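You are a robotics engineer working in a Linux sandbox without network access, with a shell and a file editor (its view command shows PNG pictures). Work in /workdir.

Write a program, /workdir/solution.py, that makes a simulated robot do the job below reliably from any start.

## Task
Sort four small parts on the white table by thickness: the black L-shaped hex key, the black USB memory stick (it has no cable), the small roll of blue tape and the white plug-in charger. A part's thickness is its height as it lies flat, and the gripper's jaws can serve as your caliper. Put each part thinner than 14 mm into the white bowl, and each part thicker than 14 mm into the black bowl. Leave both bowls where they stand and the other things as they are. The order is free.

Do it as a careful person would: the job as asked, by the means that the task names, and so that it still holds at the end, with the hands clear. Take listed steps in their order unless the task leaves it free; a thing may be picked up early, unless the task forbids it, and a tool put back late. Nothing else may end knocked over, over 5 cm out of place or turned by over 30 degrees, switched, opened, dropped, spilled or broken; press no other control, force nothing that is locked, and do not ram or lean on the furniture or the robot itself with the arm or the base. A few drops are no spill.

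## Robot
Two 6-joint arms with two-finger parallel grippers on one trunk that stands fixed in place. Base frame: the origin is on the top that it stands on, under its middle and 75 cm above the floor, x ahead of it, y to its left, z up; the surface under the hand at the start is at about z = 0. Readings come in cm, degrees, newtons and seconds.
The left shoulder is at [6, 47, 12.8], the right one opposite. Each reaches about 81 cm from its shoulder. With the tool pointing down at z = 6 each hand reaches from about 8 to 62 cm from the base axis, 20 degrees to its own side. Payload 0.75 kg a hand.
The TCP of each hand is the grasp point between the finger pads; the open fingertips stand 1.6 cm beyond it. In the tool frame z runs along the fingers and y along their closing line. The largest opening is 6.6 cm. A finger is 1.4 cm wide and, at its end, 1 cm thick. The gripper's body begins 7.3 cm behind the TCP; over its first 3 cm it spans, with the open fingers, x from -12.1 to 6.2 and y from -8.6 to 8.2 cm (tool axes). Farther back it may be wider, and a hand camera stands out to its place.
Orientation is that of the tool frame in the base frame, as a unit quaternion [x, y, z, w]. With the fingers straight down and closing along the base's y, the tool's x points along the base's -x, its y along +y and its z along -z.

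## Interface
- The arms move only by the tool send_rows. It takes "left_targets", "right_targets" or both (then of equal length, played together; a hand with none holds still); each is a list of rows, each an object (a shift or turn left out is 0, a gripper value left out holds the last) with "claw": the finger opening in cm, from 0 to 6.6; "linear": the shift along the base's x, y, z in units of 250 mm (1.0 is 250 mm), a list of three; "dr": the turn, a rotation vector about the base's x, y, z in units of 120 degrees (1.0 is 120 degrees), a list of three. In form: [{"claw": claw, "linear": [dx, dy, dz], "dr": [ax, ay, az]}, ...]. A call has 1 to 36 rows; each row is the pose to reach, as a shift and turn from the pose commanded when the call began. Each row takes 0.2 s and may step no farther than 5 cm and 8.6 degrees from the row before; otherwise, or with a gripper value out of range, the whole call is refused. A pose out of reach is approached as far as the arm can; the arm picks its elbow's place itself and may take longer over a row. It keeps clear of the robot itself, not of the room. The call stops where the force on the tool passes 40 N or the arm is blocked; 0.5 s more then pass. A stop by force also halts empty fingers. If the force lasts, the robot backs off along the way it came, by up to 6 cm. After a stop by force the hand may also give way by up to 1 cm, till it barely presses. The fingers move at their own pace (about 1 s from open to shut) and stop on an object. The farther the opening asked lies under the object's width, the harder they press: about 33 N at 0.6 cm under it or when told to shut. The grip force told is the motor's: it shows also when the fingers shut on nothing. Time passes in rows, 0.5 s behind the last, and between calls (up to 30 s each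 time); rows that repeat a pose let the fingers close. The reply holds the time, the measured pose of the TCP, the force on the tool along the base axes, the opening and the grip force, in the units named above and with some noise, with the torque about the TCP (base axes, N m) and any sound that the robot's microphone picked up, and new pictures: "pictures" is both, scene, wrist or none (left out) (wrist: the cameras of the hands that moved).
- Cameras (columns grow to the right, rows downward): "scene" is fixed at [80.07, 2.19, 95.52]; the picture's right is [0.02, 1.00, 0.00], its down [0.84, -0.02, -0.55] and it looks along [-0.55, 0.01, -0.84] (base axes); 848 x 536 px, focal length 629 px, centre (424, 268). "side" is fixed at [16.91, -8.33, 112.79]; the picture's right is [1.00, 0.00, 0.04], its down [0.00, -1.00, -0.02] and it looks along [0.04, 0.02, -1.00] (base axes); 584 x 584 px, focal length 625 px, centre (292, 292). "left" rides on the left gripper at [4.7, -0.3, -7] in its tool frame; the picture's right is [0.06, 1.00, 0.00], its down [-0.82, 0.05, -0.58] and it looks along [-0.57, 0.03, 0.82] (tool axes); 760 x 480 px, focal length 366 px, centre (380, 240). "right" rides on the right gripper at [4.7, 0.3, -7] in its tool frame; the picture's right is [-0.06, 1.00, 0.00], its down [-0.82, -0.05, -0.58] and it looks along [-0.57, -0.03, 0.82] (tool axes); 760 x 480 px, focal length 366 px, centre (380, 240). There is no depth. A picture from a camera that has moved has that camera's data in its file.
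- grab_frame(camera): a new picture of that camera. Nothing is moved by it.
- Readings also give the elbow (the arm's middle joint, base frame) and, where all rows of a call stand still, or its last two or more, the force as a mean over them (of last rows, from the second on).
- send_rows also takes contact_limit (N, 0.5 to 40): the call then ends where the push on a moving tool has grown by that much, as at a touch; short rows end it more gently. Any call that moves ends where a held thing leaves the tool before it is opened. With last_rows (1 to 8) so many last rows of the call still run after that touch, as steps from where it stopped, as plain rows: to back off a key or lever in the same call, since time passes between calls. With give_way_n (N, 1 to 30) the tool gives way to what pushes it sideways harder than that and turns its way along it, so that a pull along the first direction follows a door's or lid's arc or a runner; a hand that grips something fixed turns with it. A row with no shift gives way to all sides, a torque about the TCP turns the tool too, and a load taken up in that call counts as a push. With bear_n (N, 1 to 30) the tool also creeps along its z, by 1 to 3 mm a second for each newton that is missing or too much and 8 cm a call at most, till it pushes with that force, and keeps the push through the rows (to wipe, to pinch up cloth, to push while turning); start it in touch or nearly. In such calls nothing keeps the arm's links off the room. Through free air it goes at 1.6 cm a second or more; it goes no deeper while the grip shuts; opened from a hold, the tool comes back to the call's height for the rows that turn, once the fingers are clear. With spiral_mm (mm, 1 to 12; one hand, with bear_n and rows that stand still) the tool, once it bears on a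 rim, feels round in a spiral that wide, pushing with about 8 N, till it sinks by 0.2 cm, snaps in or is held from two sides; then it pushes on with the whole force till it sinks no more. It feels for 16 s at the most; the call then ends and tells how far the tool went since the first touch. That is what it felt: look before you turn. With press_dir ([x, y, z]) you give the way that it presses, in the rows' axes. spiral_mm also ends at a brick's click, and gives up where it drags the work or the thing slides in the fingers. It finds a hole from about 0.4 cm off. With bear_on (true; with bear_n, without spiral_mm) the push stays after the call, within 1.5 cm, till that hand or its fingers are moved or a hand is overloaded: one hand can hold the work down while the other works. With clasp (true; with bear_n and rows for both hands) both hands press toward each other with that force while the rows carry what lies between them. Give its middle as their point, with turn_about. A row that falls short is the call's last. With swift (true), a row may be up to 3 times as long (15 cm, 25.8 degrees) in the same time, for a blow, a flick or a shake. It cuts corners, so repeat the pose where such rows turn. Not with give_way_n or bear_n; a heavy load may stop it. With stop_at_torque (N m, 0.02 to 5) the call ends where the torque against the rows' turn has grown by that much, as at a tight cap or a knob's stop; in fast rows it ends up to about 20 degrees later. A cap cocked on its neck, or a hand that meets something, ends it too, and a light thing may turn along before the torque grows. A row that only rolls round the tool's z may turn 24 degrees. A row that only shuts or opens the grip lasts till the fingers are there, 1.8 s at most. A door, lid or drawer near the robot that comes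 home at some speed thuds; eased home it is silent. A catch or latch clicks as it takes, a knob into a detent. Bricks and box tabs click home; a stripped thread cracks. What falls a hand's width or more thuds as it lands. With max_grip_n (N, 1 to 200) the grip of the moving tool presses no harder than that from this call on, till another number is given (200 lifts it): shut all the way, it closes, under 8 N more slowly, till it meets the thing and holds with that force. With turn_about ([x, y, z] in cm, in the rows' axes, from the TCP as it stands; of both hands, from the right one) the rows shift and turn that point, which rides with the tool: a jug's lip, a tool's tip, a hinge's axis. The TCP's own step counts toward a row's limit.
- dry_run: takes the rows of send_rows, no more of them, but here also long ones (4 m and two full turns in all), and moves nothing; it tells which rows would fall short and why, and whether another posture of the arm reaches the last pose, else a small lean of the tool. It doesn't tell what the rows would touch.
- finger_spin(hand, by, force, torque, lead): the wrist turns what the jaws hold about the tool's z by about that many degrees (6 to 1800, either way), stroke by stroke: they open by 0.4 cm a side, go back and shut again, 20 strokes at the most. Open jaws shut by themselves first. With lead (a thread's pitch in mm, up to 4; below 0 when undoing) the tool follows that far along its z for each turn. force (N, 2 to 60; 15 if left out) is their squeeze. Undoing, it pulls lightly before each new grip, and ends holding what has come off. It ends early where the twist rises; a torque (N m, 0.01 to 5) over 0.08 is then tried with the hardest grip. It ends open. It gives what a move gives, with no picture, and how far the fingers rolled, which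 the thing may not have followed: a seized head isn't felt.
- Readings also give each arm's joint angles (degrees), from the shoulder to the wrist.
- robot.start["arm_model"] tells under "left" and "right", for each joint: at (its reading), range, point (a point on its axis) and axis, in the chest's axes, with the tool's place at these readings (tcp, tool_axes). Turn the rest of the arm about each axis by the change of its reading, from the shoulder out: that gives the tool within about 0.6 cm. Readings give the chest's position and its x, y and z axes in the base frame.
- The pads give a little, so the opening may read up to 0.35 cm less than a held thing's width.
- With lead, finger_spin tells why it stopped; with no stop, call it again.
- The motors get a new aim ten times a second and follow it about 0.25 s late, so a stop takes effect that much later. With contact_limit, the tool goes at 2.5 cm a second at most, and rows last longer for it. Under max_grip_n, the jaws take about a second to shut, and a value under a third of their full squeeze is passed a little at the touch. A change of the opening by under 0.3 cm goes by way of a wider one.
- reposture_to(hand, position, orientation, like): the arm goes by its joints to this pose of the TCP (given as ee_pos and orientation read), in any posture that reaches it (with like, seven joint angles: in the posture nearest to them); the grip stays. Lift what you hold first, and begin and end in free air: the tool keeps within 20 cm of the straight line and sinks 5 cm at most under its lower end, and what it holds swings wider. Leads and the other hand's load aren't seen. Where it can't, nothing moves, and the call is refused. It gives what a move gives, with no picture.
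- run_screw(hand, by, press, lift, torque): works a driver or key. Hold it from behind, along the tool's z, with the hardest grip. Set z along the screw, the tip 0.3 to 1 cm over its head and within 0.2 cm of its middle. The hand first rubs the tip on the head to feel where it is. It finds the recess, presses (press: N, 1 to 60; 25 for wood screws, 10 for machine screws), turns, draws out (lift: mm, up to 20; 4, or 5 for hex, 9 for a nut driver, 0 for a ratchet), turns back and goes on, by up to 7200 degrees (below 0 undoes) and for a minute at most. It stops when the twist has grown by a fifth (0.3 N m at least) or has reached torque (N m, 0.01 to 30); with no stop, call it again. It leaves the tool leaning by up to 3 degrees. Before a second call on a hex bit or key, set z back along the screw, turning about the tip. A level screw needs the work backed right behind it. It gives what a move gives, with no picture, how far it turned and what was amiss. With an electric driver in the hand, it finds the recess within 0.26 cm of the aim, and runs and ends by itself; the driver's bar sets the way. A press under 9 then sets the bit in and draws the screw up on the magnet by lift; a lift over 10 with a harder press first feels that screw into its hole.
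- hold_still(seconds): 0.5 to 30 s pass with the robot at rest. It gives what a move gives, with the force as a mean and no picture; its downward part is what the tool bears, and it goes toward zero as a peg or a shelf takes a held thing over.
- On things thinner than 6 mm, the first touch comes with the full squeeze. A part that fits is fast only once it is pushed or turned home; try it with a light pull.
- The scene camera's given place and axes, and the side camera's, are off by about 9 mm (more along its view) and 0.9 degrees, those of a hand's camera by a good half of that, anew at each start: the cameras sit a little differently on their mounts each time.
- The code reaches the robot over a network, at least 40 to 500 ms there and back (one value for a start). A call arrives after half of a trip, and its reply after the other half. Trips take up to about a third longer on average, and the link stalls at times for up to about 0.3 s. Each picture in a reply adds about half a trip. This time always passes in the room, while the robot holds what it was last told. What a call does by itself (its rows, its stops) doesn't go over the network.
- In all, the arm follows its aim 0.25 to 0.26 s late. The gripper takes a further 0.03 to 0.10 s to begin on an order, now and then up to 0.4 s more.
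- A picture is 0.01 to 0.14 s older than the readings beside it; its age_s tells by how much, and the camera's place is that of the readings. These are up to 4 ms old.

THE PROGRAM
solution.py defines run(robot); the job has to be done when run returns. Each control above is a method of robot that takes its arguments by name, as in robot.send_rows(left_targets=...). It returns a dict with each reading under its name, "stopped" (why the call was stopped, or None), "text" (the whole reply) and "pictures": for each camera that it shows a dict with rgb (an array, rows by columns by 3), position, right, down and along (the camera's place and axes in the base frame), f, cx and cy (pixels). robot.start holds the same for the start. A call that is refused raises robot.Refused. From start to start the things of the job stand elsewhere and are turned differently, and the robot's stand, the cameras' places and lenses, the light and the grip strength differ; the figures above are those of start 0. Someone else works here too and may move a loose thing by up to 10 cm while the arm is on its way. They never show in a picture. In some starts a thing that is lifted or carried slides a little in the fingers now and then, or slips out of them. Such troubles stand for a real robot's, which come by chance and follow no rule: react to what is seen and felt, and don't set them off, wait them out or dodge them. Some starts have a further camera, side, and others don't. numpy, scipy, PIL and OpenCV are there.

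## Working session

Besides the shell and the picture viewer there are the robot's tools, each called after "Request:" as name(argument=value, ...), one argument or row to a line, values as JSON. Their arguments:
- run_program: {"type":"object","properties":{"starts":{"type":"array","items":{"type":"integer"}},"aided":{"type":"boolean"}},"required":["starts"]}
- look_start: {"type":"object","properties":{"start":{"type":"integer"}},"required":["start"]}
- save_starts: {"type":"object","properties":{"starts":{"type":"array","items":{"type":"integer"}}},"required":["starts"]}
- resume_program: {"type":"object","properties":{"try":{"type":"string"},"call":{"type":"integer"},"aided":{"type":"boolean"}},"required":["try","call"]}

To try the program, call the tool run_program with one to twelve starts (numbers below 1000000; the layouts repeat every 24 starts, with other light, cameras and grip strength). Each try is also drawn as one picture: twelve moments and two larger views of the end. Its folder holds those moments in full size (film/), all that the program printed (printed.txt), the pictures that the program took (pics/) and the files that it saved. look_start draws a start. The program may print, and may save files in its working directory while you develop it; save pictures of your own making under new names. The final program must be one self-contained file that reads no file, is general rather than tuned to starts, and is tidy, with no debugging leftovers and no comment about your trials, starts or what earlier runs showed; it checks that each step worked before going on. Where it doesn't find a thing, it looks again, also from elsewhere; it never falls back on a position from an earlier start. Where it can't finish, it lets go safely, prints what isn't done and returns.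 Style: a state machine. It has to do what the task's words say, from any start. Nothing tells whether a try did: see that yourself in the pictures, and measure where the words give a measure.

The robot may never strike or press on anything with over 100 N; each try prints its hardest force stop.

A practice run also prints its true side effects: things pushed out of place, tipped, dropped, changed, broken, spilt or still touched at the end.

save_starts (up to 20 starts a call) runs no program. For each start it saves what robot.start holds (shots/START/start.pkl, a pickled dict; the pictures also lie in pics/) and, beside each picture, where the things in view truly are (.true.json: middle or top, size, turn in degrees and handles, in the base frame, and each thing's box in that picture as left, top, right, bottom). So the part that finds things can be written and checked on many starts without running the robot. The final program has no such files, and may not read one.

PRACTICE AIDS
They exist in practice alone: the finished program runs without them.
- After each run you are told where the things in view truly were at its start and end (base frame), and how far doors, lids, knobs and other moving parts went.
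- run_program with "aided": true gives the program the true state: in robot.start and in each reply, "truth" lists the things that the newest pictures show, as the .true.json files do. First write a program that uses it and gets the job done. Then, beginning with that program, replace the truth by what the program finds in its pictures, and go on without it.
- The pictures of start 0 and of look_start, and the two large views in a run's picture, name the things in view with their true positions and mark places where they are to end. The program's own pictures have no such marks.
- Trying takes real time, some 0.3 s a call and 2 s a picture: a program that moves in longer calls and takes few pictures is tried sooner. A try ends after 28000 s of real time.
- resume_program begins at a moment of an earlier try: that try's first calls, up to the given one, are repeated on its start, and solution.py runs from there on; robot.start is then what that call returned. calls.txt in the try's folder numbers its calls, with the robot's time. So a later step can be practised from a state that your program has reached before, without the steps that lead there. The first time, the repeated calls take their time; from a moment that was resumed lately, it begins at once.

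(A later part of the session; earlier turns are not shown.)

```bash
cd /workdir/dev; wc -l m_*.py; cat build.sh; cat m_head.py m_motion.py
```

```text
  292 m_find.py
   15 m_head.py
  678 m_job.py
  313 m_motion.py
  128 m_view.py
 1426 total
#!/bin/bash
cd /workdir
cat dev/m_head.py dev/m_motion.py dev/m_view.py dev/m_find.py dev/m_job.py > solution.py
if [ "$1" != final ]; then cat dev/wrap.py >> solution.py; echo "DROP_SIDE=${DROP_SIDE:-False}" >> solution.py; [ -n "$1" ] && cat "$1" >> solution.py; fi
python3 -c "import solution" && rm -rf __pycache__
"""Sorts four small parts into two bowls by their measured thickness.

The fixed cameras give leads, a hand camera confirms them and guides the hand, and the jaws
take the measure. Lengths are in cm and angles in degrees, in the base frame unless noted.
"""
import heapq
import itertools
from collections import Counter
from dataclasses import dataclass, field
from enum import Enum, auto

import cv2
import numpy as np
from scipy import fft, ndimage
from scipy.spatial.transform import Rotation

# --------------------------------------------------------------------------------------
# Poses and the room that the hand needs
# --------------------------------------------------------------------------------------

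FINGERS_DOWN = Rotation.from_quat([0, 1, 0, 0])
MAX_GAP = 6.6
TIPS = np.array([0, 0, 1.6])        # these three in the tool frame
WRIST = np.array([0, 0, -20.0])
LENS = np.array([4.7, 0, -7.0])
REACH = 58.5                        # shoulder to wrist, with the elbow still bent
SHEER = 1.2                         # the hand comes in along its fingers, and straight down this last bit
MAX_ROLL = 155.0                    # the wrist's turn against the arm's heading


def wrap(angle):
    return (angle + 180.0) % 360.0 - 180.0


def unit(angle):
    return np.array([np.cos(np.radians(angle)), np.sin(np.radians(angle))])


def bearing(vector):
    return float(np.degrees(np.arctan2(vector[1], vector[0])))


def spin(angle):
    """The plane rotation by this angle, for row vectors."""
    return np.array([unit(angle), unit(angle + 90)])


def apart(a, b):
    """The distance between two places as seen from above."""
    return float(np.hypot(a[0] - b[0], a[1] - b[1]))


@dataclass
class Pose:
    """A TCP pose. The hand camera faces along yaw; the fingertips lean toward lean."""
    place: np.ndarray
    yaw: float
    lean: np.ndarray = field(default_factory=lambda: np.zeros(2))

    def __post_init__(self):
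        self.place = np.array(self.place, float)
        self.turn = (Rotation.from_rotvec([self.lean[1], -self.lean[0], 0], degrees=True)
                     * Rotation.from_rotvec([0, 0, self.yaw], degrees=True) * FINGERS_DOWN)
        self.axes = self.turn.as_matrix()

    @staticmethod
    def read(place, quaternion):
        turn = Rotation.from_quat(quaternion)
        fingers = turn.apply([0, 0, 1])
        lean = np.degrees(np.arccos(np.clip(-fingers[2], -1, 1))) * unit(bearing(fingers))
        upright = Rotation.from_rotvec([-lean[1], lean[0], 0], degrees=True) * turn
        return Pose(place, bearing(upright.apply([-1, 0, 0])), lean)

    def point(self, in_tool):
        return self.place + np.asarray(in_tool) @ self.axes.T

    def shifted(self, by):
        return Pose(self.place + by, self.yaw, self.lean)

    def raised(self, by):
        return self.shifted([0, 0, by])

    def at_least(self, height):
        return self.raised(max(0.0, height - self.place[2]))

    @property
    def slant(self):
        """The level shift for each cm that the hand rises when it backs out along its fingers."""
        return self.axes[:2, 2] / self.axes[2, 2]

    def backed(self, rise):
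        return self.shifted(np.r_[self.slant, 1] * max(0.0, rise))

    def tip_height(self, gap):
        """The height of the lowest corner of the fingertips."""
        corners = [TIPS + (x, y, 0) for x in (-0.4, 0.4) for y in (-gap / 2, gap / 2)]
        return float(self.point(corners)[:, 2].min())


def hand_points(gap):
    """Points on the skin of the fingers, the rail, the camera mounts and the wrist (tool frame)."""
    points = []
    for z, width, thickness in ((1.6, 0.5, 0.3), (0, 0.8, 1.0), (-2.5, 1.4, 1.8), (-5, 2.0, 2.6)):
        points += [(x, side * (gap / 2 + y), z)
                   for x in (-width, width) for side in (-1, 1) for y in (0, thickness)]
    points += itertools.product((-3, 0, 3), (-8.6, -6, -3, 0, 3, 6, 8.6), (-7.5, -10.3))
    points += itertools.product((-12.1, -9, -6), (-3, 0, 3), (-8.5, -12))
    points += itertools.product((4.6, 6.2), (-1.2, 1.2), (-7, -9))
    points += itertools.product((-3, 3), (-3, 3), (-14, -20))
    return np.array(points, float)


@dataclass
class Post:
    """An upright round obstacle; its radius runs from foot to top."""
    centre: np.ndarray
    foot: float
    top: float
    height: float
    hollow: bool = False

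    def distance(self, points):
        radial = np.linalg.norm(points[..., :2] - self.centre, axis=-1)
        wall = np.array([self.top - self.foot, self.height])
        offset = np.stack([radial - self.foot, points[..., 2]], axis=-1)
        along = np.clip(offset @ wall / (wall @ wall), 0, 1)
        to_wall = np.linalg.norm(offset - along[..., None] * wall, axis=-1)
        if self.hollow:
            return to_wall
        inside = offset[..., 0] < wall[0] * np.clip(points[..., 2] / self.height, 0, 1)
        return np.where(inside, np.maximum(points[..., 2] - self.height, -to_wall), to_wall)


@dataclass
class Rod:
    """An obstacle round a line segment."""
    start: np.ndarray
    end: np.ndarray
    radius: float

    def distance(self, points):
        line = self.end - self.start
        along = np.clip((points - self.start) @ line / (line @ line), 0, 1)
        return np.linalg.norm(points - self.start - along[..., None] * line, axis=-1) - self.radius


def robot_body(shoulders):
    """The robot's fixed parts: the mast with its foot, and the arms' bases."""
    body = [Post(np.zeros(2), 4.9, 4.9, 4.5), Post(np.zeros(2), 4.2, 2.2, 10.5),
            Rod(np.array([0, 0, 8.0]), np.array([-17, 0, 60.0]), 1.8)]
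    for shoulder in shoulders:
        body += [Post(shoulder[:2], 10.0, 10.0, 1.0), Post(shoulder[:2], 7.0, 7.0, 9.0),
                 Post(shoulder[:2], 7.0, 4.0, 17.0)]
    return body


def keep_out(shoulders):
    """What the hand has to stay clear of: the body, and a wider drum round each arm's base."""
    return robot_body(shoulders) + [Post(shoulder[:2], 11.5, 11.5, 8.5) for shoulder in shoulders]


def distance(points, obstacles):
    return np.min([np.full(points.shape[:-1], 99.0)] + [each.distance(points) for each in obstacles], axis=0)


def clearance(poses, points, obstacles):
    """For each pose, the least distance from these tool-frame points to any obstacle."""
    return distance(np.array([pose.point(points) for pose in poses]), obstacles).min(axis=1)


def hidden(eye, points, obstacles, margin=0.0):
    """Which of the points an obstacle, grown by the margin, hides from the eye."""
    rays = points + np.geomspace(0.003, 1, 40)[:, None, None] * (eye - points)
    return np.any(distance(rays, obstacles) < margin, axis=0)


# --------------------------------------------------------------------------------------
# One arm
# --------------------------------------------------------------------------------------

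class Setback(Exception):
    """A step did not work out."""


class Arm:
    def __init__(self, robot, name):
        self.robot, self.name = robot, name
        start = robot.start
        self.shoulder = np.add(start["arm_model"][name]["point"][1], start["chest position"])
        self.reply = start
        self.aim = self.pose            # the pose last commanded
        self.mount = np.zeros(3)        # how far the camera sits off its given place (tool frame)

    @property
    def pose(self):
        return Pose.read(self.reply[self.name + "_ee_pos"], self.reply[self.name + "_orientation"])

    @property
    def gap(self):
        return self.reply[self.name + "_finger_gap"]

    @property
    def force(self):
        """The upward force on the tool, the joints' friction included."""
        return self.reply[self.name + "_force"][2]

    def heading(self, place):
        return bearing(place[:2] - self.shoulder[:2])

    def roll(self, pose):
        return wrap(pose.yaw - self.heading(pose.place))

    def stretch(self, pose):
        return float(np.linalg.norm(pose.point(WRIST) - self.shoulder))

    def eased(self, pose):
        """The pose, with the fingers leaning outward as far as the reach demands."""
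        outward = unit(self.heading(pose.place))
        while self.stretch(pose) > REACH and pose.lean @ outward < 40:
            pose = Pose(pose.place, pose.yaw, pose.lean + 3 * outward)
        return pose

    def between(self, a, b, step):
        """Evenly spaced poses after a up to b, swinging round the shoulder."""
        def polar(pose):
            heading = self.heading(pose.place)
            return np.r_[apart(pose.place, self.shoulder), heading, pose.place[2],
                         self.roll(pose), pose.lean @ spin(-heading)]

        first, change = polar(a), polar(b) - polar(a)
        arc = np.radians(change[1]) * max(first[0], first[0] + change[0])
        length = np.linalg.norm([change[0], arc, change[2]])
        turn = abs(change[1] + change[3]) + np.linalg.norm(change[4:]) + 0.7 * abs(change[1])
        count = int(np.ceil(max(length / step, turn / 8.0, 1)))
        poses = []
        for share in np.arange(1, count + 1) / count:
            radius, heading, z, roll, *lean = first + share * change
            place = np.r_[self.shoulder[:2] + radius * unit(heading), z]
            poses.append(Pose(place, heading + roll, lean @ spin(heading)))
        return poses

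    def path(self, waypoints, step=4.0):
        corners = [self.aim, *waypoints]
        return [pose for a, b in zip(corners, corners[1:]) for pose in self.between(a, b, step)]

    def rows(self, poses, gap):
        claw = {} if gap is None else {"claw": float(np.clip(gap, 0, MAX_GAP))}
        rows = [{"linear": ((pose.place - self.aim.place) / 25).tolist(),
                 "dr": ((pose.turn * self.aim.turn.inv()).as_rotvec(degrees=True) / 120).tolist(),
                 **claw} for pose in poses]
        return {self.name + "_targets": rows}

    def send(self, poses, gap=None, **options):
        """Plays the poses, in calls short enough to turn by less than half a turn."""
        for first in range(0, len(poses), 21):
            batch = poses[first:first + 21]
            try:
                self.reply = self.robot.send_rows(**self.rows(batch, gap), **options)
            except self.robot.Refused as refusal:
                raise Setback(f"a move was refused: {refusal}") from refusal
            if self.reply["stopped"] or "out of reach" in self.reply["text"]:
                self.aim = self.pose
                raise Setback(f"a move ended early: {self.reply['stopped'] or 'out of reach'}")
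            self.aim = batch[-1]
        if np.linalg.norm(self.aim.place - self.pose.place) > 3.5:
            self.aim = self.pose

    def move(self, *waypoints, gap=None, step=4.0):
        poses = self.path(waypoints, step)
        self.send(poses + poses[-1:], gap)

    def nudge(self, target, gap=None):
        """Moves by the difference between the target and the measured pose."""
        now = self.pose
        self.move(Pose(self.aim.place + target.place - now.place,
                       self.aim.yaw + wrap(target.yaw - now.yaw),
                       self.aim.lean + target.lean - now.lean), gap=gap, step=1.5)

    def set_gap(self, gap):
        self.send([self.aim] * 2, gap)

    def touch(self, target):
        """Sinks toward the target in small steps till the fingertips rest; returns their height.

        They rest when the hand lags behind a step and the upward force passes the joints' friction.
        """
        fine = np.interp(apart(target.place, self.shoulder), (18, 40), (0.18, 0.3))
        friction, slowed = 6.0, False
        while True:
            before = self.pose.place
            above = before[2] - target.place[2]
            if above < -1.2:
                raise Setback("the fingertips met nothing")
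            step = 0.7 if above > 1.3 and not slowed else fine
            ahead = target.backed(above - step - SHEER).place
            aside = 0.7 * (ahead - before)[:2] * (above > 0.6 and not slowed)
            self.move(self.aim.shifted([*aside, -step]))
            sunk = before[2] - self.pose.place[2]
            slowed = sunk < 0.75 * step and self.force > friction + 2
            if sunk < 0.35 * step and self.force > friction + 6:
                height = self.pose.tip_height(self.gap)
                self.ease_off(0.6 * fine)
                return height
            if sunk > 0.9 * step:
                friction = max(friction, self.force)

    def ease_off(self, step):
        """Takes the push off the fingertips without lifting them."""
        rest = self.pose.place[2]
        for _ in range(5):
            self.move(self.aim.raised(step))
            if self.force < 1.5 or self.pose.place[2] > rest + 0.05:
                break

    def wipe(self, shift):
        """Moves level by the shift, bearing down lightly on what the fingertips rest on."""
        shares = np.r_[0, 0, 0, np.linspace(0, 1, 14), 1]
        self.send([self.aim.shifted([*share * shift, 0]) for share in shares], bear_n=5, press_dir=[0, 0, -1])
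        self.aim = self.pose.raised(-1.5)       # bearing down has sunk the command by about this much

    def can_reach(self, waypoints, gap):
        """Asks the robot whether it can run through these poses without meeting itself."""
        way, last = self.path(waypoints[:-1], 12.0), self.between([self.aim, *waypoints][-2], waypoints[-1], 2.0)
        poses = [pose for run, most in ((way, 26), (last, 10)) for pose in run[::-(len(run) // most + 1)][::-1]]
        try:
            return "fall short" not in self.robot.dry_run(**self.rows(poses, gap))["text"]
        except self.robot.Refused:
            return False
```

```bash
cd /workdir/dev; cat m_job.py
```

```text
# --------------------------------------------------------------------------------------
# Planning and looking
# --------------------------------------------------------------------------------------

PARTS = ("charger", "tape", "USB stick", "hex key")
LIMIT = 1.4                         # thinner parts go into the white bowl, thicker into the black
TABLE = ((29, -4), (35, 54))        # the middle and the half sizes of the area within reach
CRUISE, HIGH = 16.0, 29.0           # the TCP's height on the way, and for a wide view
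HOVER = 2.6                         # the fingertips over a part, for the last look
MARGIN, AMPLE = 2.2, 3.0            # the room round the hand that will just do, and that surely does
FARTHEST = 72.0                     # from a shoulder to a bowl that its hand can still serve
MIDDLE = (22, 0)                    # where both arms work with ease
PLAY = 2.3                          # how much wider than a part the jaws open
LEANS = (0, 12, -12, 24, -24, 35, -35)
TILTS = list(itertools.product(LEANS, (0, 9, -9, 18, -18)))     # along and across the jaws
DRAG_COST = 7.0                     # a grasp has to be this poor before dragging is the better choice


@dataclass
class Bowl:
    rim: float
    height: float
    floor: float
    inner_foot: float

    def outside(self, place):
        return Post(place, self.rim - 2.5, self.rim, self.height)

    def wall(self, place):
        return Post(place, self.inner_foot, self.rim - 0.4, self.height, hollow=True)


BOWLS = {"white bowl": Bowl(7.5, 6.8, 1.1, 3.6), "black bowl": Bowl(8.55, 7.0, 0.7, 5.0)}


def bowl_for(thickness):
    return "white bowl" if thickness < LIMIT else "black bowl"


@dataclass
class Grasp:
    """One way to take a part, wherever it lies."""
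    arm: Arm
    grip: Grip
    turn: float
    tilt: tuple
    gap: float

    @property
    def drags(self):
        return self.grip.width == 0

    @property
    def rise(self):
        """How high the upper fingertip meets the part when the lower one has touched the table."""
        return (self.gap + self.grip.width) / 2 * np.sin(np.radians(abs(self.tilt[1])))

    def depth(self, sighting):
        """How high above the part's foot the fingertips work."""
        return sighting.look.height if self.drags else 0.0

    def pose(self, sighting, height):
        """The hand on its way to the grip, with its fingertips at this height."""
        yaw = sighting.yaw + self.grip.across + self.turn
        pose = Pose(np.zeros(3), yaw, np.array(self.tilt, float) @ spin(yaw))
        low = min(height, self.depth(sighting) + SHEER)
        return pose.shifted(np.r_[sighting.point(self.grip.point), low] - pose.point(TIPS)).backed(height - low)


class Cell:
    """The robot at its table: what is known to stand where, and how to get about and look."""

    def __init__(self, robot):
        self.robot = robot
        self.arms = [Arm(robot, "left"), Arm(robot, "right")]
        self.arm = self.arms[0]     # the arm at work; the other one is parked
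        shoulders = [arm.shoulder for arm in self.arms]
        self.body, self.keep_out = robot_body(shoulders), keep_out(shoulders)
        self.looks = dict(LOOKS)    # how each thing may look by now
        self.known = {}             # each thing's latest sighting
        self.load = None            # the held part's outline (tool frame)
        self.view = None            # the latest view from a hand
        self.fixed_views = []

    @property
    def bowls(self):
        """The known bowls as obstacles."""
        return [bowl.outside(self.known[name].place) for name, bowl in BOWLS.items() if name in self.known]

    @property
    def cruise(self):
        """The height at which the hand clears the bowls, even if its load should swing down."""
        return CRUISE if self.load is None else max(CRUISE, 10 + np.linalg.norm(self.load - TIPS, axis=1).max())

    def bowls_near(self, place, reach):
        return [name for name in BOWLS if name in self.known and apart(self.known[name].place, place) < reach]

    def is_wedged(self, sighting):
        """Whether the part lies so near the robot's body or a bowl that it could catch there when lifted."""
        return min(distance(level(sighting.outline[:, :2], z), self.body + self.bowls).min() for z in (0, 6.5)) < 1.3

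    def blindness(self, pose, points):
        """The share of the points that the body, or a bowl beside them, hides from the hand camera."""
        bowls = [bowl for bowl in self.bowls if apart(bowl.centre, points.mean(axis=0)) > 3.5]
        return hidden(pose.point(LENS), points[distance(points, bowls) > -0.5], self.body + bowls).sum() / len(points)

    def room(self, poses, gap):
        """For each pose, the room between the hand and the robot's own body."""
        return clearance(poses, hand_points(gap), self.keep_out)

    def tightness(self, poses, gap):
        return np.maximum(0, MARGIN - self.room(poses, gap))

    def crowding(self, poses, gap):
        """What it costs that the hand comes close to the body or to a bowl in any of these poses."""
        to_bowls = clearance(poses, hand_points(gap), self.bowls).min()
        return 4 * self.tightness(poses, gap).max() + 3 * max(0, 1.6 - to_bowls) + 8 * max(0, 0.6 - to_bowls)

    def route(self, arm, goal, shun=None):
        """Waypoints up, across and down to the goal, round the mast and not over the bowl to shun."""
        def via(x, y):
            roll, z = (arm.roll(up) + arm.roll(over)) / 2, (up.place[2] + over.place[2]) / 2
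            return arm.eased(Pose([x, y, z], arm.heading(np.array([x, y])) + roll))

        def trouble(poses):
            strain = sum(max(0, arm.stretch(pose) - REACH - 1) for pose in poses)
            crossing = sum(max(0, BOWLS[shun].rim + 5 - apart(pose.place, self.known[shun].place))
                           for pose in poses) if shun in self.known else 0
            return 10 * (self.tightness(poses, MAX_GAP).sum() + strain) + 2 * crossing

        def cost(waypoints):
            poses = arm.path(waypoints)
            return trouble(poses) + len(poses)

        up, over = (arm.eased(pose.at_least(self.cruise)) for pose in (arm.aim, goal))
        routes = [[up, over]]
        if trouble(arm.path(routes[0])) > trouble([up, over]) + 1:
            routes += [[up, via(x, y), over] for x in (14, 21, 28, 36, 44) for y in range(-36, 37, 9)]
        return min(routes, key=cost) + [goal]

    def in_reach(self, arm, goal, gap):
        """The robot judges by the present opening, so where the room is tight that is set first."""
        self.use(arm)
        if self.load is None and self.room([goal], MAX_GAP)[0] < AMPLE and abs(arm.gap - gap) > 0.3:
            arm.set_gap(gap)
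        return arm.can_reach(self.route(arm, goal), gap)

    def travel(self, goal, gap=None, shun=None):
        """Goes to the goal; the fingers move only once the hand is up."""
        arm = self.arm
        if apart(arm.aim.place, goal.place) < 5 and abs(wrap(goal.yaw - arm.aim.yaw)) < 25:
            arm.move(goal, gap=gap, step=2.5)
            return
        up, *across = self.route(arm, goal, shun)
        if up.place[2] > arm.aim.place[2] + 1:
            arm.move(up, step=3.0)
        arm.move(*across, gap=gap, step=4.0 if self.load is None else 3.0)

    def park(self):
        self.travel(Pose([30, self.arm.shoulder[1], 28], 0), gap=MAX_GAP)

    def use(self, arm):
        if arm is not self.arm:
            self.park()
            self.arm = arm

    def picture(self, camera):
        return self.robot.grab_frame(camera=camera)["pictures"][camera]

    def look(self):
        arm = self.arm
        self.view = View(self.picture(arm.name), self.body, arm.pose, arm.gap, arm.mount, self.bowls)
        if self.load is not None:
            self.view.cover(arm.pose.point(self.load))
        return self.view

    def calibrate(self):
        """Parks both arms and finds out where their cameras truly sit."""
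        for self.arm in self.arms:
            views = [View(self.robot.start["pictures"][self.arm.name], self.body, self.arm.pose, self.arm.gap)]
            self.park()
            self.arm.mount = find_mount(views + [self.look()])

    def overlook(self):
        """Takes new pictures with the fixed cameras, with an empty hand out of their way."""
        if self.load is None:
            self.park()
        self.fixed_views = [View(self.picture(camera), self.body, bowls=self.bowls)
                            for camera in ("scene", "side") if camera in self.robot.start["pictures"]]

    def leads(self, name, least=0.45):
        """Where the fixed cameras suggest that the thing is, the likeliest place first."""
        def support(lead):
            return lead.rating / 10 + sum(
                max((other.rating ** 2 for other in sightings if apart(other.place, lead.place) < 5), default=0)
                for sightings in found)

        found = [search(view, self.looks[name], *TABLE) for view in self.fixed_views]
        leads = []
        for lead in sorted(itertools.chain(*found), key=support, reverse=True):
            if lead.rating > least and all(apart(lead.place, other.place) > 5 for other in leads):
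                leads.append(lead)
        return leads

    def arm_cost(self, arm, bowl):
        """How ill the arm suits work that ends at this bowl."""
        distance = apart(arm.shoulder, self.known[bowl].place) if bowl in self.known else 0
        return 0.15 * max(0, distance - 52) + 12 * (distance > FARTHEST) + 0.5 * (arm is not self.arm)

    def look_at(self, place, height, bowl, shun=None):
        """Brings a hand camera over the place and takes a picture there."""
        options = []
        for arm, roll, back in itertools.product(self.arms if self.load is None else [self.arm],
                                                 (0, 45, -45, 90, -90, 135, -135), (0.25 * height, 0)):
            yaw = arm.heading(place) + roll
            pose = arm.eased(Pose(np.r_[place - back * unit(yaw), max(height, self.cruise)], yaw))
            blind = self.blindness(pose, level(place + circle(3, 12), 1))
            cost = (3 * self.tightness([pose], MAX_GAP)[0] + 5 * blind + np.linalg.norm(pose.lean) / 10
                    + abs(roll) / 90 + (back == 0) + self.arm_cost(arm, bowl))
            if arm.stretch(pose) <= REACH:
                options.append((cost, arm, pose))
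        for _, arm, pose in sorted(options, key=lambda option: option[0])[:6]:
            if self.in_reach(arm, pose, MAX_GAP):
                self.travel(pose, MAX_GAP if self.load is None else None, shun)
                return self.look()
        return None

    def spot(self, name, place, height, bowl, shun=None, lenient=False):
        """Looks for the thing round the place; what is not seen plainly gets a second, closer look."""
        for second in (False, True):
            view = self.look_at(place, height, bowl, shun)
            found = search(view, self.looks[name], place, np.full(2, 11 if lenient else height)) if view else []
            if not found or found[0].score < 0.62:
                return False
            best = found[0]
            if (best.plain or lenient and second) and height == CRUISE and apart(best.place, place) < 7:
                self.known[name] = best
                return True
            place, height = best.place, CRUISE
        return False

    def places_to_search(self, name):
        """Where to look, from what height, and whether a faint likeness will do.

        First where the thing was last and at fresh leads; then under the bowls' rims, which hide
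        it from the fixed cameras, and again where it was; at last all over the table.
        """
        last = [self.known[name].place] if name in self.known else []
        for place in last:
            yield place, CRUISE, False
            yield place, HIGH, False
        self.overlook()
        for lead in self.leads(name)[:4]:
            yield lead.place, CRUISE, False
        rims = [spot for bowl in self.bowls if name in PARTS for spot in bowl.centre + circle(bowl.top + 1, 6)]
        for place in sorted(last + rims, key=lambda spot: apart(spot, (last + [MIDDLE])[0])):
            yield place, CRUISE, True
        for y, x in itertools.product((-34, -14, 8, 30), (14, 32, 50)):
            yield np.array([x, y], float), HIGH, False

    def find(self, name, bowl, shun=None):
        """Finds the thing with a hand camera; bowl is where the hand has to go afterwards."""
        for place, height, lenient in self.places_to_search(name):
            if self.spot(name, place, height, bowl, shun, lenient):
                return
        self.known.pop(name, None)
        raise Setback(f"the {name} was not found")

    def note_bowls(self, part):
        """Places the bowls round the part anew by the latest view, as far as that shows them."""
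        for name in self.bowls_near(self.known[part].place, 26):
            for bowl in search(self.view, LOOKS[name], self.known[name].place, (10, 10), 3)[:1]:
                if bowl.score > 0.85 and bowl.seen > 0.45:
                    self.known[name] = bowl

    def follow(self, part, reach):
        """Looks at the part again from where the hand is; tells whether it lies within reach of its place."""
        view, last = self.look(), self.known[part]
        near = track(view, last, reach)
        if near.score < 0.93 or not near.plain:
            for found in search(view, self.looks[part], last.place, (13, 13))[:1]:
                if found.plain and found.score > near.score + 0.05:
                    self.known[part] = found
                    self.note_bowls(part)
                    return False
        if near.score < min(0.62, 0.8 * last.score) * np.clip(near.seen / view.enough, 0.5, 1):
            raise Setback(f"the {part} is no longer in sight")
        self.known[part] = near
        for name in self.bowls_near(near.place, 18):        # the camera's error shifts them alike
            self.known[name].place = self.known[name].place + near.place - last.place
        return True

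    def vantage(self, pose, gap):
        """A pose and opening that show more of a part: farther back and wide open, if there is room."""
        for back in (2.4, 1.2, 0):
            backed = self.arm.eased(pose.shifted(np.r_[-back * unit(pose.yaw), 0]))
            if self.room([backed], MAX_GAP)[0] > AMPLE:
                return backed, MAX_GAP
        return self.arm.eased(pose), gap

    def grasp_cost(self, grasp, sighting):
        """What speaks against the grasp from the room round it."""
        arm, depth = grasp.arm, grasp.depth(sighting)
        poses = [grasp.pose(sighting, height) for height in (depth, depth + SHEER, 4, 6.5, 9)]
        stretch = max(arm.stretch(pose) for pose in poses[:3])
        if stretch > REACH + 1 or abs(arm.roll(poses[0])) > MAX_ROLL:
            return np.inf
        feet = np.array([(x, side * (grasp.gap / 2 + y), TIPS[2])
                         for x in (-0.9, 0, 0.9) for y in (0, 0.7, 1.4) for side in (-1, 1)])
< truncated lines 312-340 >
...               in itertools.product(self.arms, look.grips, (90, -90), TILTS, (PLAY, 1.5))]
        holds = [grasp for grasp in holds if grasp.rise < 0.6 * look.height + 0.1]
        presses = [Grip(grip.point, 0, 0, grip.cost / 2) for grip in look.grips[::len(look.grips) // 7 + 1]]
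        drags = [Grasp(arm, grip, turn, (lean, 0), PLAY) for arm, grip, turn, lean
                 in itertools.product(self.arms, presses, range(0, 360, 30), LEANS)]
        for _, grasp in heapq.merge(*(itertools.islice(self.ranked(grasps, sighting, bowl, failed), 25)
                                      for grasps in (holds, drags)), key=lambda option: option[0]):
            lowest = grasp.pose(sighting, grasp.depth(sighting) - 0.6)
            if self.in_reach(grasp.arm, lowest, grasp.gap):
                return grasp
        raise Setback(f"no grasp of the {part} is in reach")

    def space(self, part, spot):
        """How well the spot suits the part: clear of all else and of the table's back edge, and easy to reach."""
        others = [apart(spot, sighting.place) - sighting.look.radius
                  for name, sighting in self.known.items() if name != part]
        to_body = distance(np.r_[spot, 1.0], self.keep_out)
        return min(others + [to_body - 2, spot[0], 8.0]) - 0.1 * apart(spot, MIDDLE)

    def way_out(self, part):
        """The shift that draws the part into the open, with the hand clear of the bowls on its way."""
        def merit(shift):
            poses = [self.arm.pose.shifted([*share * shift, 0]) for share in (0.3, 0.6, 1)]
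            swept = level(np.concatenate([outline + share * shift for share in (0.6, 1)]), 0)
            return self.space(part, place + shift) - self.crowding(poses, self.arm.gap) - 4 * self.view.clutter(swept)

        place, outline = self.known[part].place, self.known[part].outline[:, :2]
        return max(circle(6.5, 18), key=merit)

    def plan_release(self, name, pile):
        """The pose that holds the load low in the bowl, over what lies there; None if out of reach."""
        arm, bowl, centre = self.arm, BOWLS[name], self.known[name].place
        heading = arm.heading(centre)
        points = np.r_[hand_points(arm.gap + 2), self.load]
        for lean in range(0, 43, 6):
            pose = Pose(np.zeros(3), heading, lean * unit(heading))
            load = pose.point(self.load)
            middle = (load.min(axis=0) + load.max(axis=0))[:2] / 2
            pose = pose.shifted(np.r_[centre - middle, bowl.floor + pile + 0.5 - load[:, 2].min()])
            while clearance([pose], points, [bowl.wall(centre)])[0] < 0.8:
                pose = pose.raised(0.4)
            if arm.stretch(pose) < REACH - 1 and arm.can_reach([pose], arm.gap + 2):
                return pose
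        return None


# --------------------------------------------------------------------------------------
# The state machine
# --------------------------------------------------------------------------------------

MAX_ATTEMPTS = 7


class State(Enum):
    SURVEY = auto()
    CHOOSE = auto()
    FIND = auto()
    APPROACH = auto()
    DRAG = auto()
    FEEL_TOP = auto()
    STRADDLE = auto()
    SEIZE = auto()
    CARRY = auto()
    RELEASE = auto()
    SET_DOWN = auto()
    CONFIRM = auto()
    RECOVER = auto()
    INSPECT = auto()
    FINISH = auto()
    END = auto()


class Sorter:
    """Each state is the method of its name: it does one step, checks it and returns the next state."""

    def __init__(self, robot):
        self.cell = Cell(robot)
        self.part = None
        self.grasp = None
        self.top = None                 # the fingertips' height on the part's top
        self.readings = {part: [] for part in PARTS}
        self.thickness = {}
        self.failed = {part: [] for part in PARTS}      # grasps that did not work out where it lies
        self.attempts = Counter()
        self.done = set()
        self.areas = Counter()          # how much of each colour each bowl has shown
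        self.inspections = 0

    def run(self):
        state = State.SURVEY
        while state is not State.END:
            try:
                state = getattr(self, state.name.lower())()
            except Setback as setback:
                print(f"{state.name.lower()}: {setback}")
                self.attempts[state] += 1
                stuck = state in (State.SURVEY, State.RECOVER, State.INSPECT) and self.attempts[state] > 3
                state = State.FINISH if stuck else State.SURVEY if state is State.SURVEY else State.RECOVER

    @property
    def arm(self):
        return self.cell.arm

    @property
    def sighting(self):
        return self.cell.known[self.part]

    @property
    def bowl(self):
        """The part's bowl; until it is measured, the one that its looks suggest."""
        return bowl_for(self.thickness.get(self.part, LOOKS[self.part][0].height))

    @property
    def wrong_bowl(self):
        return next(name for name in BOWLS if name != self.bowl)

    def holding(self):
        return self.cell.load is not None and self.arm.gap > min(0.4 * self.grasp.grip.width, 0.6)

    def check_hold(self):
        if not self.holding():
            raise Setback(f"the {self.part} slipped out")

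    def over_part(self, height):
        return self.grasp.pose(self.sighting, self.sighting.look.height + height)

    def on_top(self):
        return self.grasp.pose(self.sighting, 0).raised(self.sighting.look.height)

    def withdraw(self):
        """Backs out along the fingers, then rises to the cruising height."""
        out = self.arm.eased(self.arm.aim.backed(9 - self.arm.aim.place[2]))
        self.arm.move(out, self.arm.eased(out.at_least(CRUISE)), step=2.0)

    def note_thickness(self, reading):
        """Takes a clear reading that fits the picture, or one that an upright hand repeats; else a setback."""
        clear = abs(reading - LIMIT) > 0.25 and abs(reading - self.sighting.look.height) < 0.45
        upright = np.hypot(*self.grasp.tilt) < 16
        repeats = upright and any(abs(reading - earlier) < 0.15 for earlier in self.readings[self.part])
        self.readings[self.part].append(reading)
        if reading < 0.2 or not (clear or repeats):
            raise Setback(f"doubtful reading of {10 * reading:.0f} mm for the {self.part}")
        self.thickness[self.part] = reading
        print(f"{self.part}: {10 * reading:.0f} mm thick, for the {self.bowl}")

    def survey(self):
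        cell = self.cell
        if not cell.fixed_views:
            cell.calibrate()
        cell.overlook()
        for name in LOOKS:
            for lead in cell.leads(name)[:1]:
                cell.known[name] = lead
        for name in BOWLS:
            cell.find(name, name)
        return State.CHOOSE

    def choose(self):
        left = [part for part in PARTS if part not in self.done and self.attempts[part] < MAX_ATTEMPTS]
        if not left:
            return State.INSPECT
        self.part = min(left, key=lambda part: self.attempts[part] // 3)
        return State.FIND

    def find(self):
        self.attempts[self.part] += 1
        for name in BOWLS:
            if name not in self.cell.known:
                self.cell.find(name, name)
        self.cell.find(self.part, self.bowl)
        self.cell.note_bowls(self.part)
        return State.APPROACH

    def approach(self):
        """Comes down over the part in two stages, and begins anew if it turns out to lie elsewhere."""
        cell, self.top = self.cell, None
        for _ in range(4):
            self.grasp = cell.plan_grasp(self.part, self.bowl, self.failed[self.part])
            cell.travel(*cell.vantage(self.over_part(7.0), self.grasp.gap))
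            planned = cell.grasp_cost(self.grasp, self.sighting)
            if not cell.follow(self.part, 3.0) or cell.grasp_cost(self.grasp, self.sighting) > planned + 2.5:
                continue
            self.arm.move(self.arm.eased(self.over_part(6.5)), self.over_part(HOVER), gap=self.grasp.gap, step=1.2)
            if cell.follow(self.part, 1.5):
                if self.grasp.drags:
                    return State.DRAG
                slim = self.grasp.grip.width < 1
                return State.STRADDLE if slim or self.part in self.thickness else State.FEEL_TOP
            self.arm.move(self.arm.eased(self.arm.aim.backed(4.5)))
        raise Setback(f"the {self.part} does not stay in one place")

    def drag(self):
        """Draws a part that the open jaws cannot get at into the open, under the shut fingertips."""
        arm = self.arm
        shift = self.cell.way_out(self.part)
        behind = 0.14 * (self.sighting.look.height < 0.5)        # a shaft is raked from behind
        arm.set_gap(0)
        arm.touch(self.on_top().shifted([*-behind * shift, 0]))
        arm.wipe(shift)
        self.withdraw()
        self.cell.known[self.part] = Sighting(self.sighting.look, self.sighting.place + shift, 0)
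        self.failed[self.part].clear()
        return State.CHOOSE

    def feel_top(self):
        """The first half of a depth measure: the shut jaws rest on the part's top."""
        self.arm.set_gap(0)
        self.top = self.arm.touch(self.on_top())
        self.arm.move(self.arm.eased(self.over_part(6.5)), step=1.5)
        self.arm.move(self.over_part(HOVER), gap=self.grasp.gap, step=1.0)
        if self.cell.follow(self.part, 1.5):
            return State.STRADDLE
        raise Setback(f"the {self.part} has moved")

    def straddle(self):
        """The second half: the open jaws go down round the part and rest on the table."""
        table = self.arm.touch(self.over_part(-self.sighting.look.height))
        if self.top is not None:
            self.note_thickness(self.top - table)
        return State.SEIZE

    def seize(self):
        """Shuts the jaws; the hex key's shaft is as high as it is wide, so they read its thickness."""
        arm, width = self.arm, self.grasp.grip.width
        arm.set_gap(0)
        slack = 0.7 if len(self.cell.looks[self.part]) == len(LOOKS[self.part]) else 1.6     # it may have tumbled
        if not max(0.15, width - slack) < arm.gap < width + slack:
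            raise Setback(f"the jaws stopped at {10 * arm.gap:.0f} mm on the {self.part}")
        if self.part not in self.thickness:
            self.note_thickness(arm.gap)
        outline = self.sighting.outline
        corners = np.r_[outline, level(outline[:, :2], arm.pose.tip_height(arm.gap))]
        self.cell.load = (corners - arm.pose.place) @ arm.pose.axes
        if self.cell.is_wedged(self.sighting):
            arm.move(arm.aim.raised(0.4), arm.aim.shifted([*self.cell.way_out(self.part), 1.0]), step=0.8)
        arm.move(arm.aim.raised(3.5), step=1.0)
        self.check_hold()
        return State.CARRY

    def carry(self):
        if apart(self.arm.shoulder, self.cell.known[self.bowl].place) > FARTHEST + 3:
            return State.SET_DOWN
        self.cell.find(self.bowl, self.bowl, shun=self.wrong_bowl)
        self.check_hold()
        return State.RELEASE

    def release(self):
        arm = self.arm
        pile = sum(self.thickness[part] for part in self.done if bowl_for(self.thickness[part]) == self.bowl)
        pose = self.cell.plan_release(self.bowl, pile)
        if pose is None:
            return State.SET_DOWN
        arm.move(arm.eased(pose.at_least(self.cell.cruise - 1.5)), step=2.0)
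        arm.move(pose.raised(1.5), step=1.5)
        arm.nudge(pose)
        self.check_hold()
        self.let_go()
        return State.CONFIRM

    def let_go(self):
        arm = self.arm
        self.cell.load = None
        self.cell.looks[self.part] = LOOKS[self.part] + TUMBLED_LOOKS.get(self.part, [])
        self.cell.known[self.part] = Sighting(self.sighting.look, arm.pose.place[:2], 0)
        arm.set_gap(max(arm.gap, self.grasp.grip.width) + 1.9)
        arm.move(arm.eased(arm.aim.at_least(CRUISE)), step=2.0)

    def set_down(self):
        """Lays the part on a free spot that both arms reach."""
        cell, arm = self.cell, self.arm
        spots = itertools.product((16, 20, 24, 28), range(-12, 13, 4))
        spot = max(spots, key=lambda spot: cell.space(self.part, spot))
        yaw = arm.heading(np.array(spot))
        pose = Pose([*spot, 0], yaw, np.array(self.grasp.tilt, float) @ spin(yaw))
        pose = pose.raised(-pose.point(cell.load)[:, 2].min())
        cell.travel(pose.raised(3.0), shun=self.wrong_bowl)
        arm.touch(pose)
        self.let_go()
        return State.CHOOSE

    def confirm(self):
        """The part is in its bowl if that shows more of the part's colour than it did before."""
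        cell, channel = self.cell, self.sighting.look.channel
        cell.find(self.bowl, self.bowl)
        area = area_in_bowl(cell.view, cell.known[self.bowl], channel)
        if area > self.areas[self.bowl, channel] + 2.0:
            self.areas[self.bowl, channel] = area
            self.done.add(self.part)
        else:
            print(f"the {self.part} does not show in the {self.bowl}")
        return State.CHOOSE

    def recover(self):
        """Gets the hand clear after a setback, and finds out what became of a carried part."""
        cell, arm = self.cell, self.arm
        if cell.load is not None:
            arm.set_gap(0)
        if self.holding():
            self.attempts["load"] += 1
            arm.move(arm.eased(arm.aim.at_least(cell.cruise)), step=2.0)
            return State.CARRY if self.attempts["load"] % 3 else State.SET_DOWN
        if cell.load is not None:
            near_bowl = self.bowl in cell.bowls_near(arm.pose.place, 18)
            self.let_go()
            return State.CONFIRM if near_bowl else State.CHOOSE
        if arm.aim.place[2] < CRUISE - 1:
            self.failed[self.part].append(self.grasp)
            if arm.gap > 0.1:
                arm.set_gap(max(arm.gap, self.grasp.gap))
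            self.withdraw()
        return State.CHOOSE

    def inspect(self):
        """Makes sure that no part that counts as sorted still lies on the table."""
        cell = self.cell
        self.inspections += 1
        cell.overlook()
        for part in sorted(self.done):
            bowl = bowl_for(self.thickness[part])
            for lead in cell.leads(part, least=0.85)[:2]:
                if cell.spot(part, lead.place, CRUISE, bowl):
                    self.done.remove(part)
                    return State.CHOOSE if self.inspections < 3 else State.FINISH
        return State.FINISH

    def finish(self):
        try:
            if self.holding():
                self.set_down()
            self.cell.park()
        except Setback as setback:
            print(f"finish: {setback}")
        left = [part for part in PARTS if part not in self.done]
        print("not done: " + ", ".join(left) if left else "all four parts are sorted")
        return State.END


def run(robot):
    Sorter(robot).run()
```

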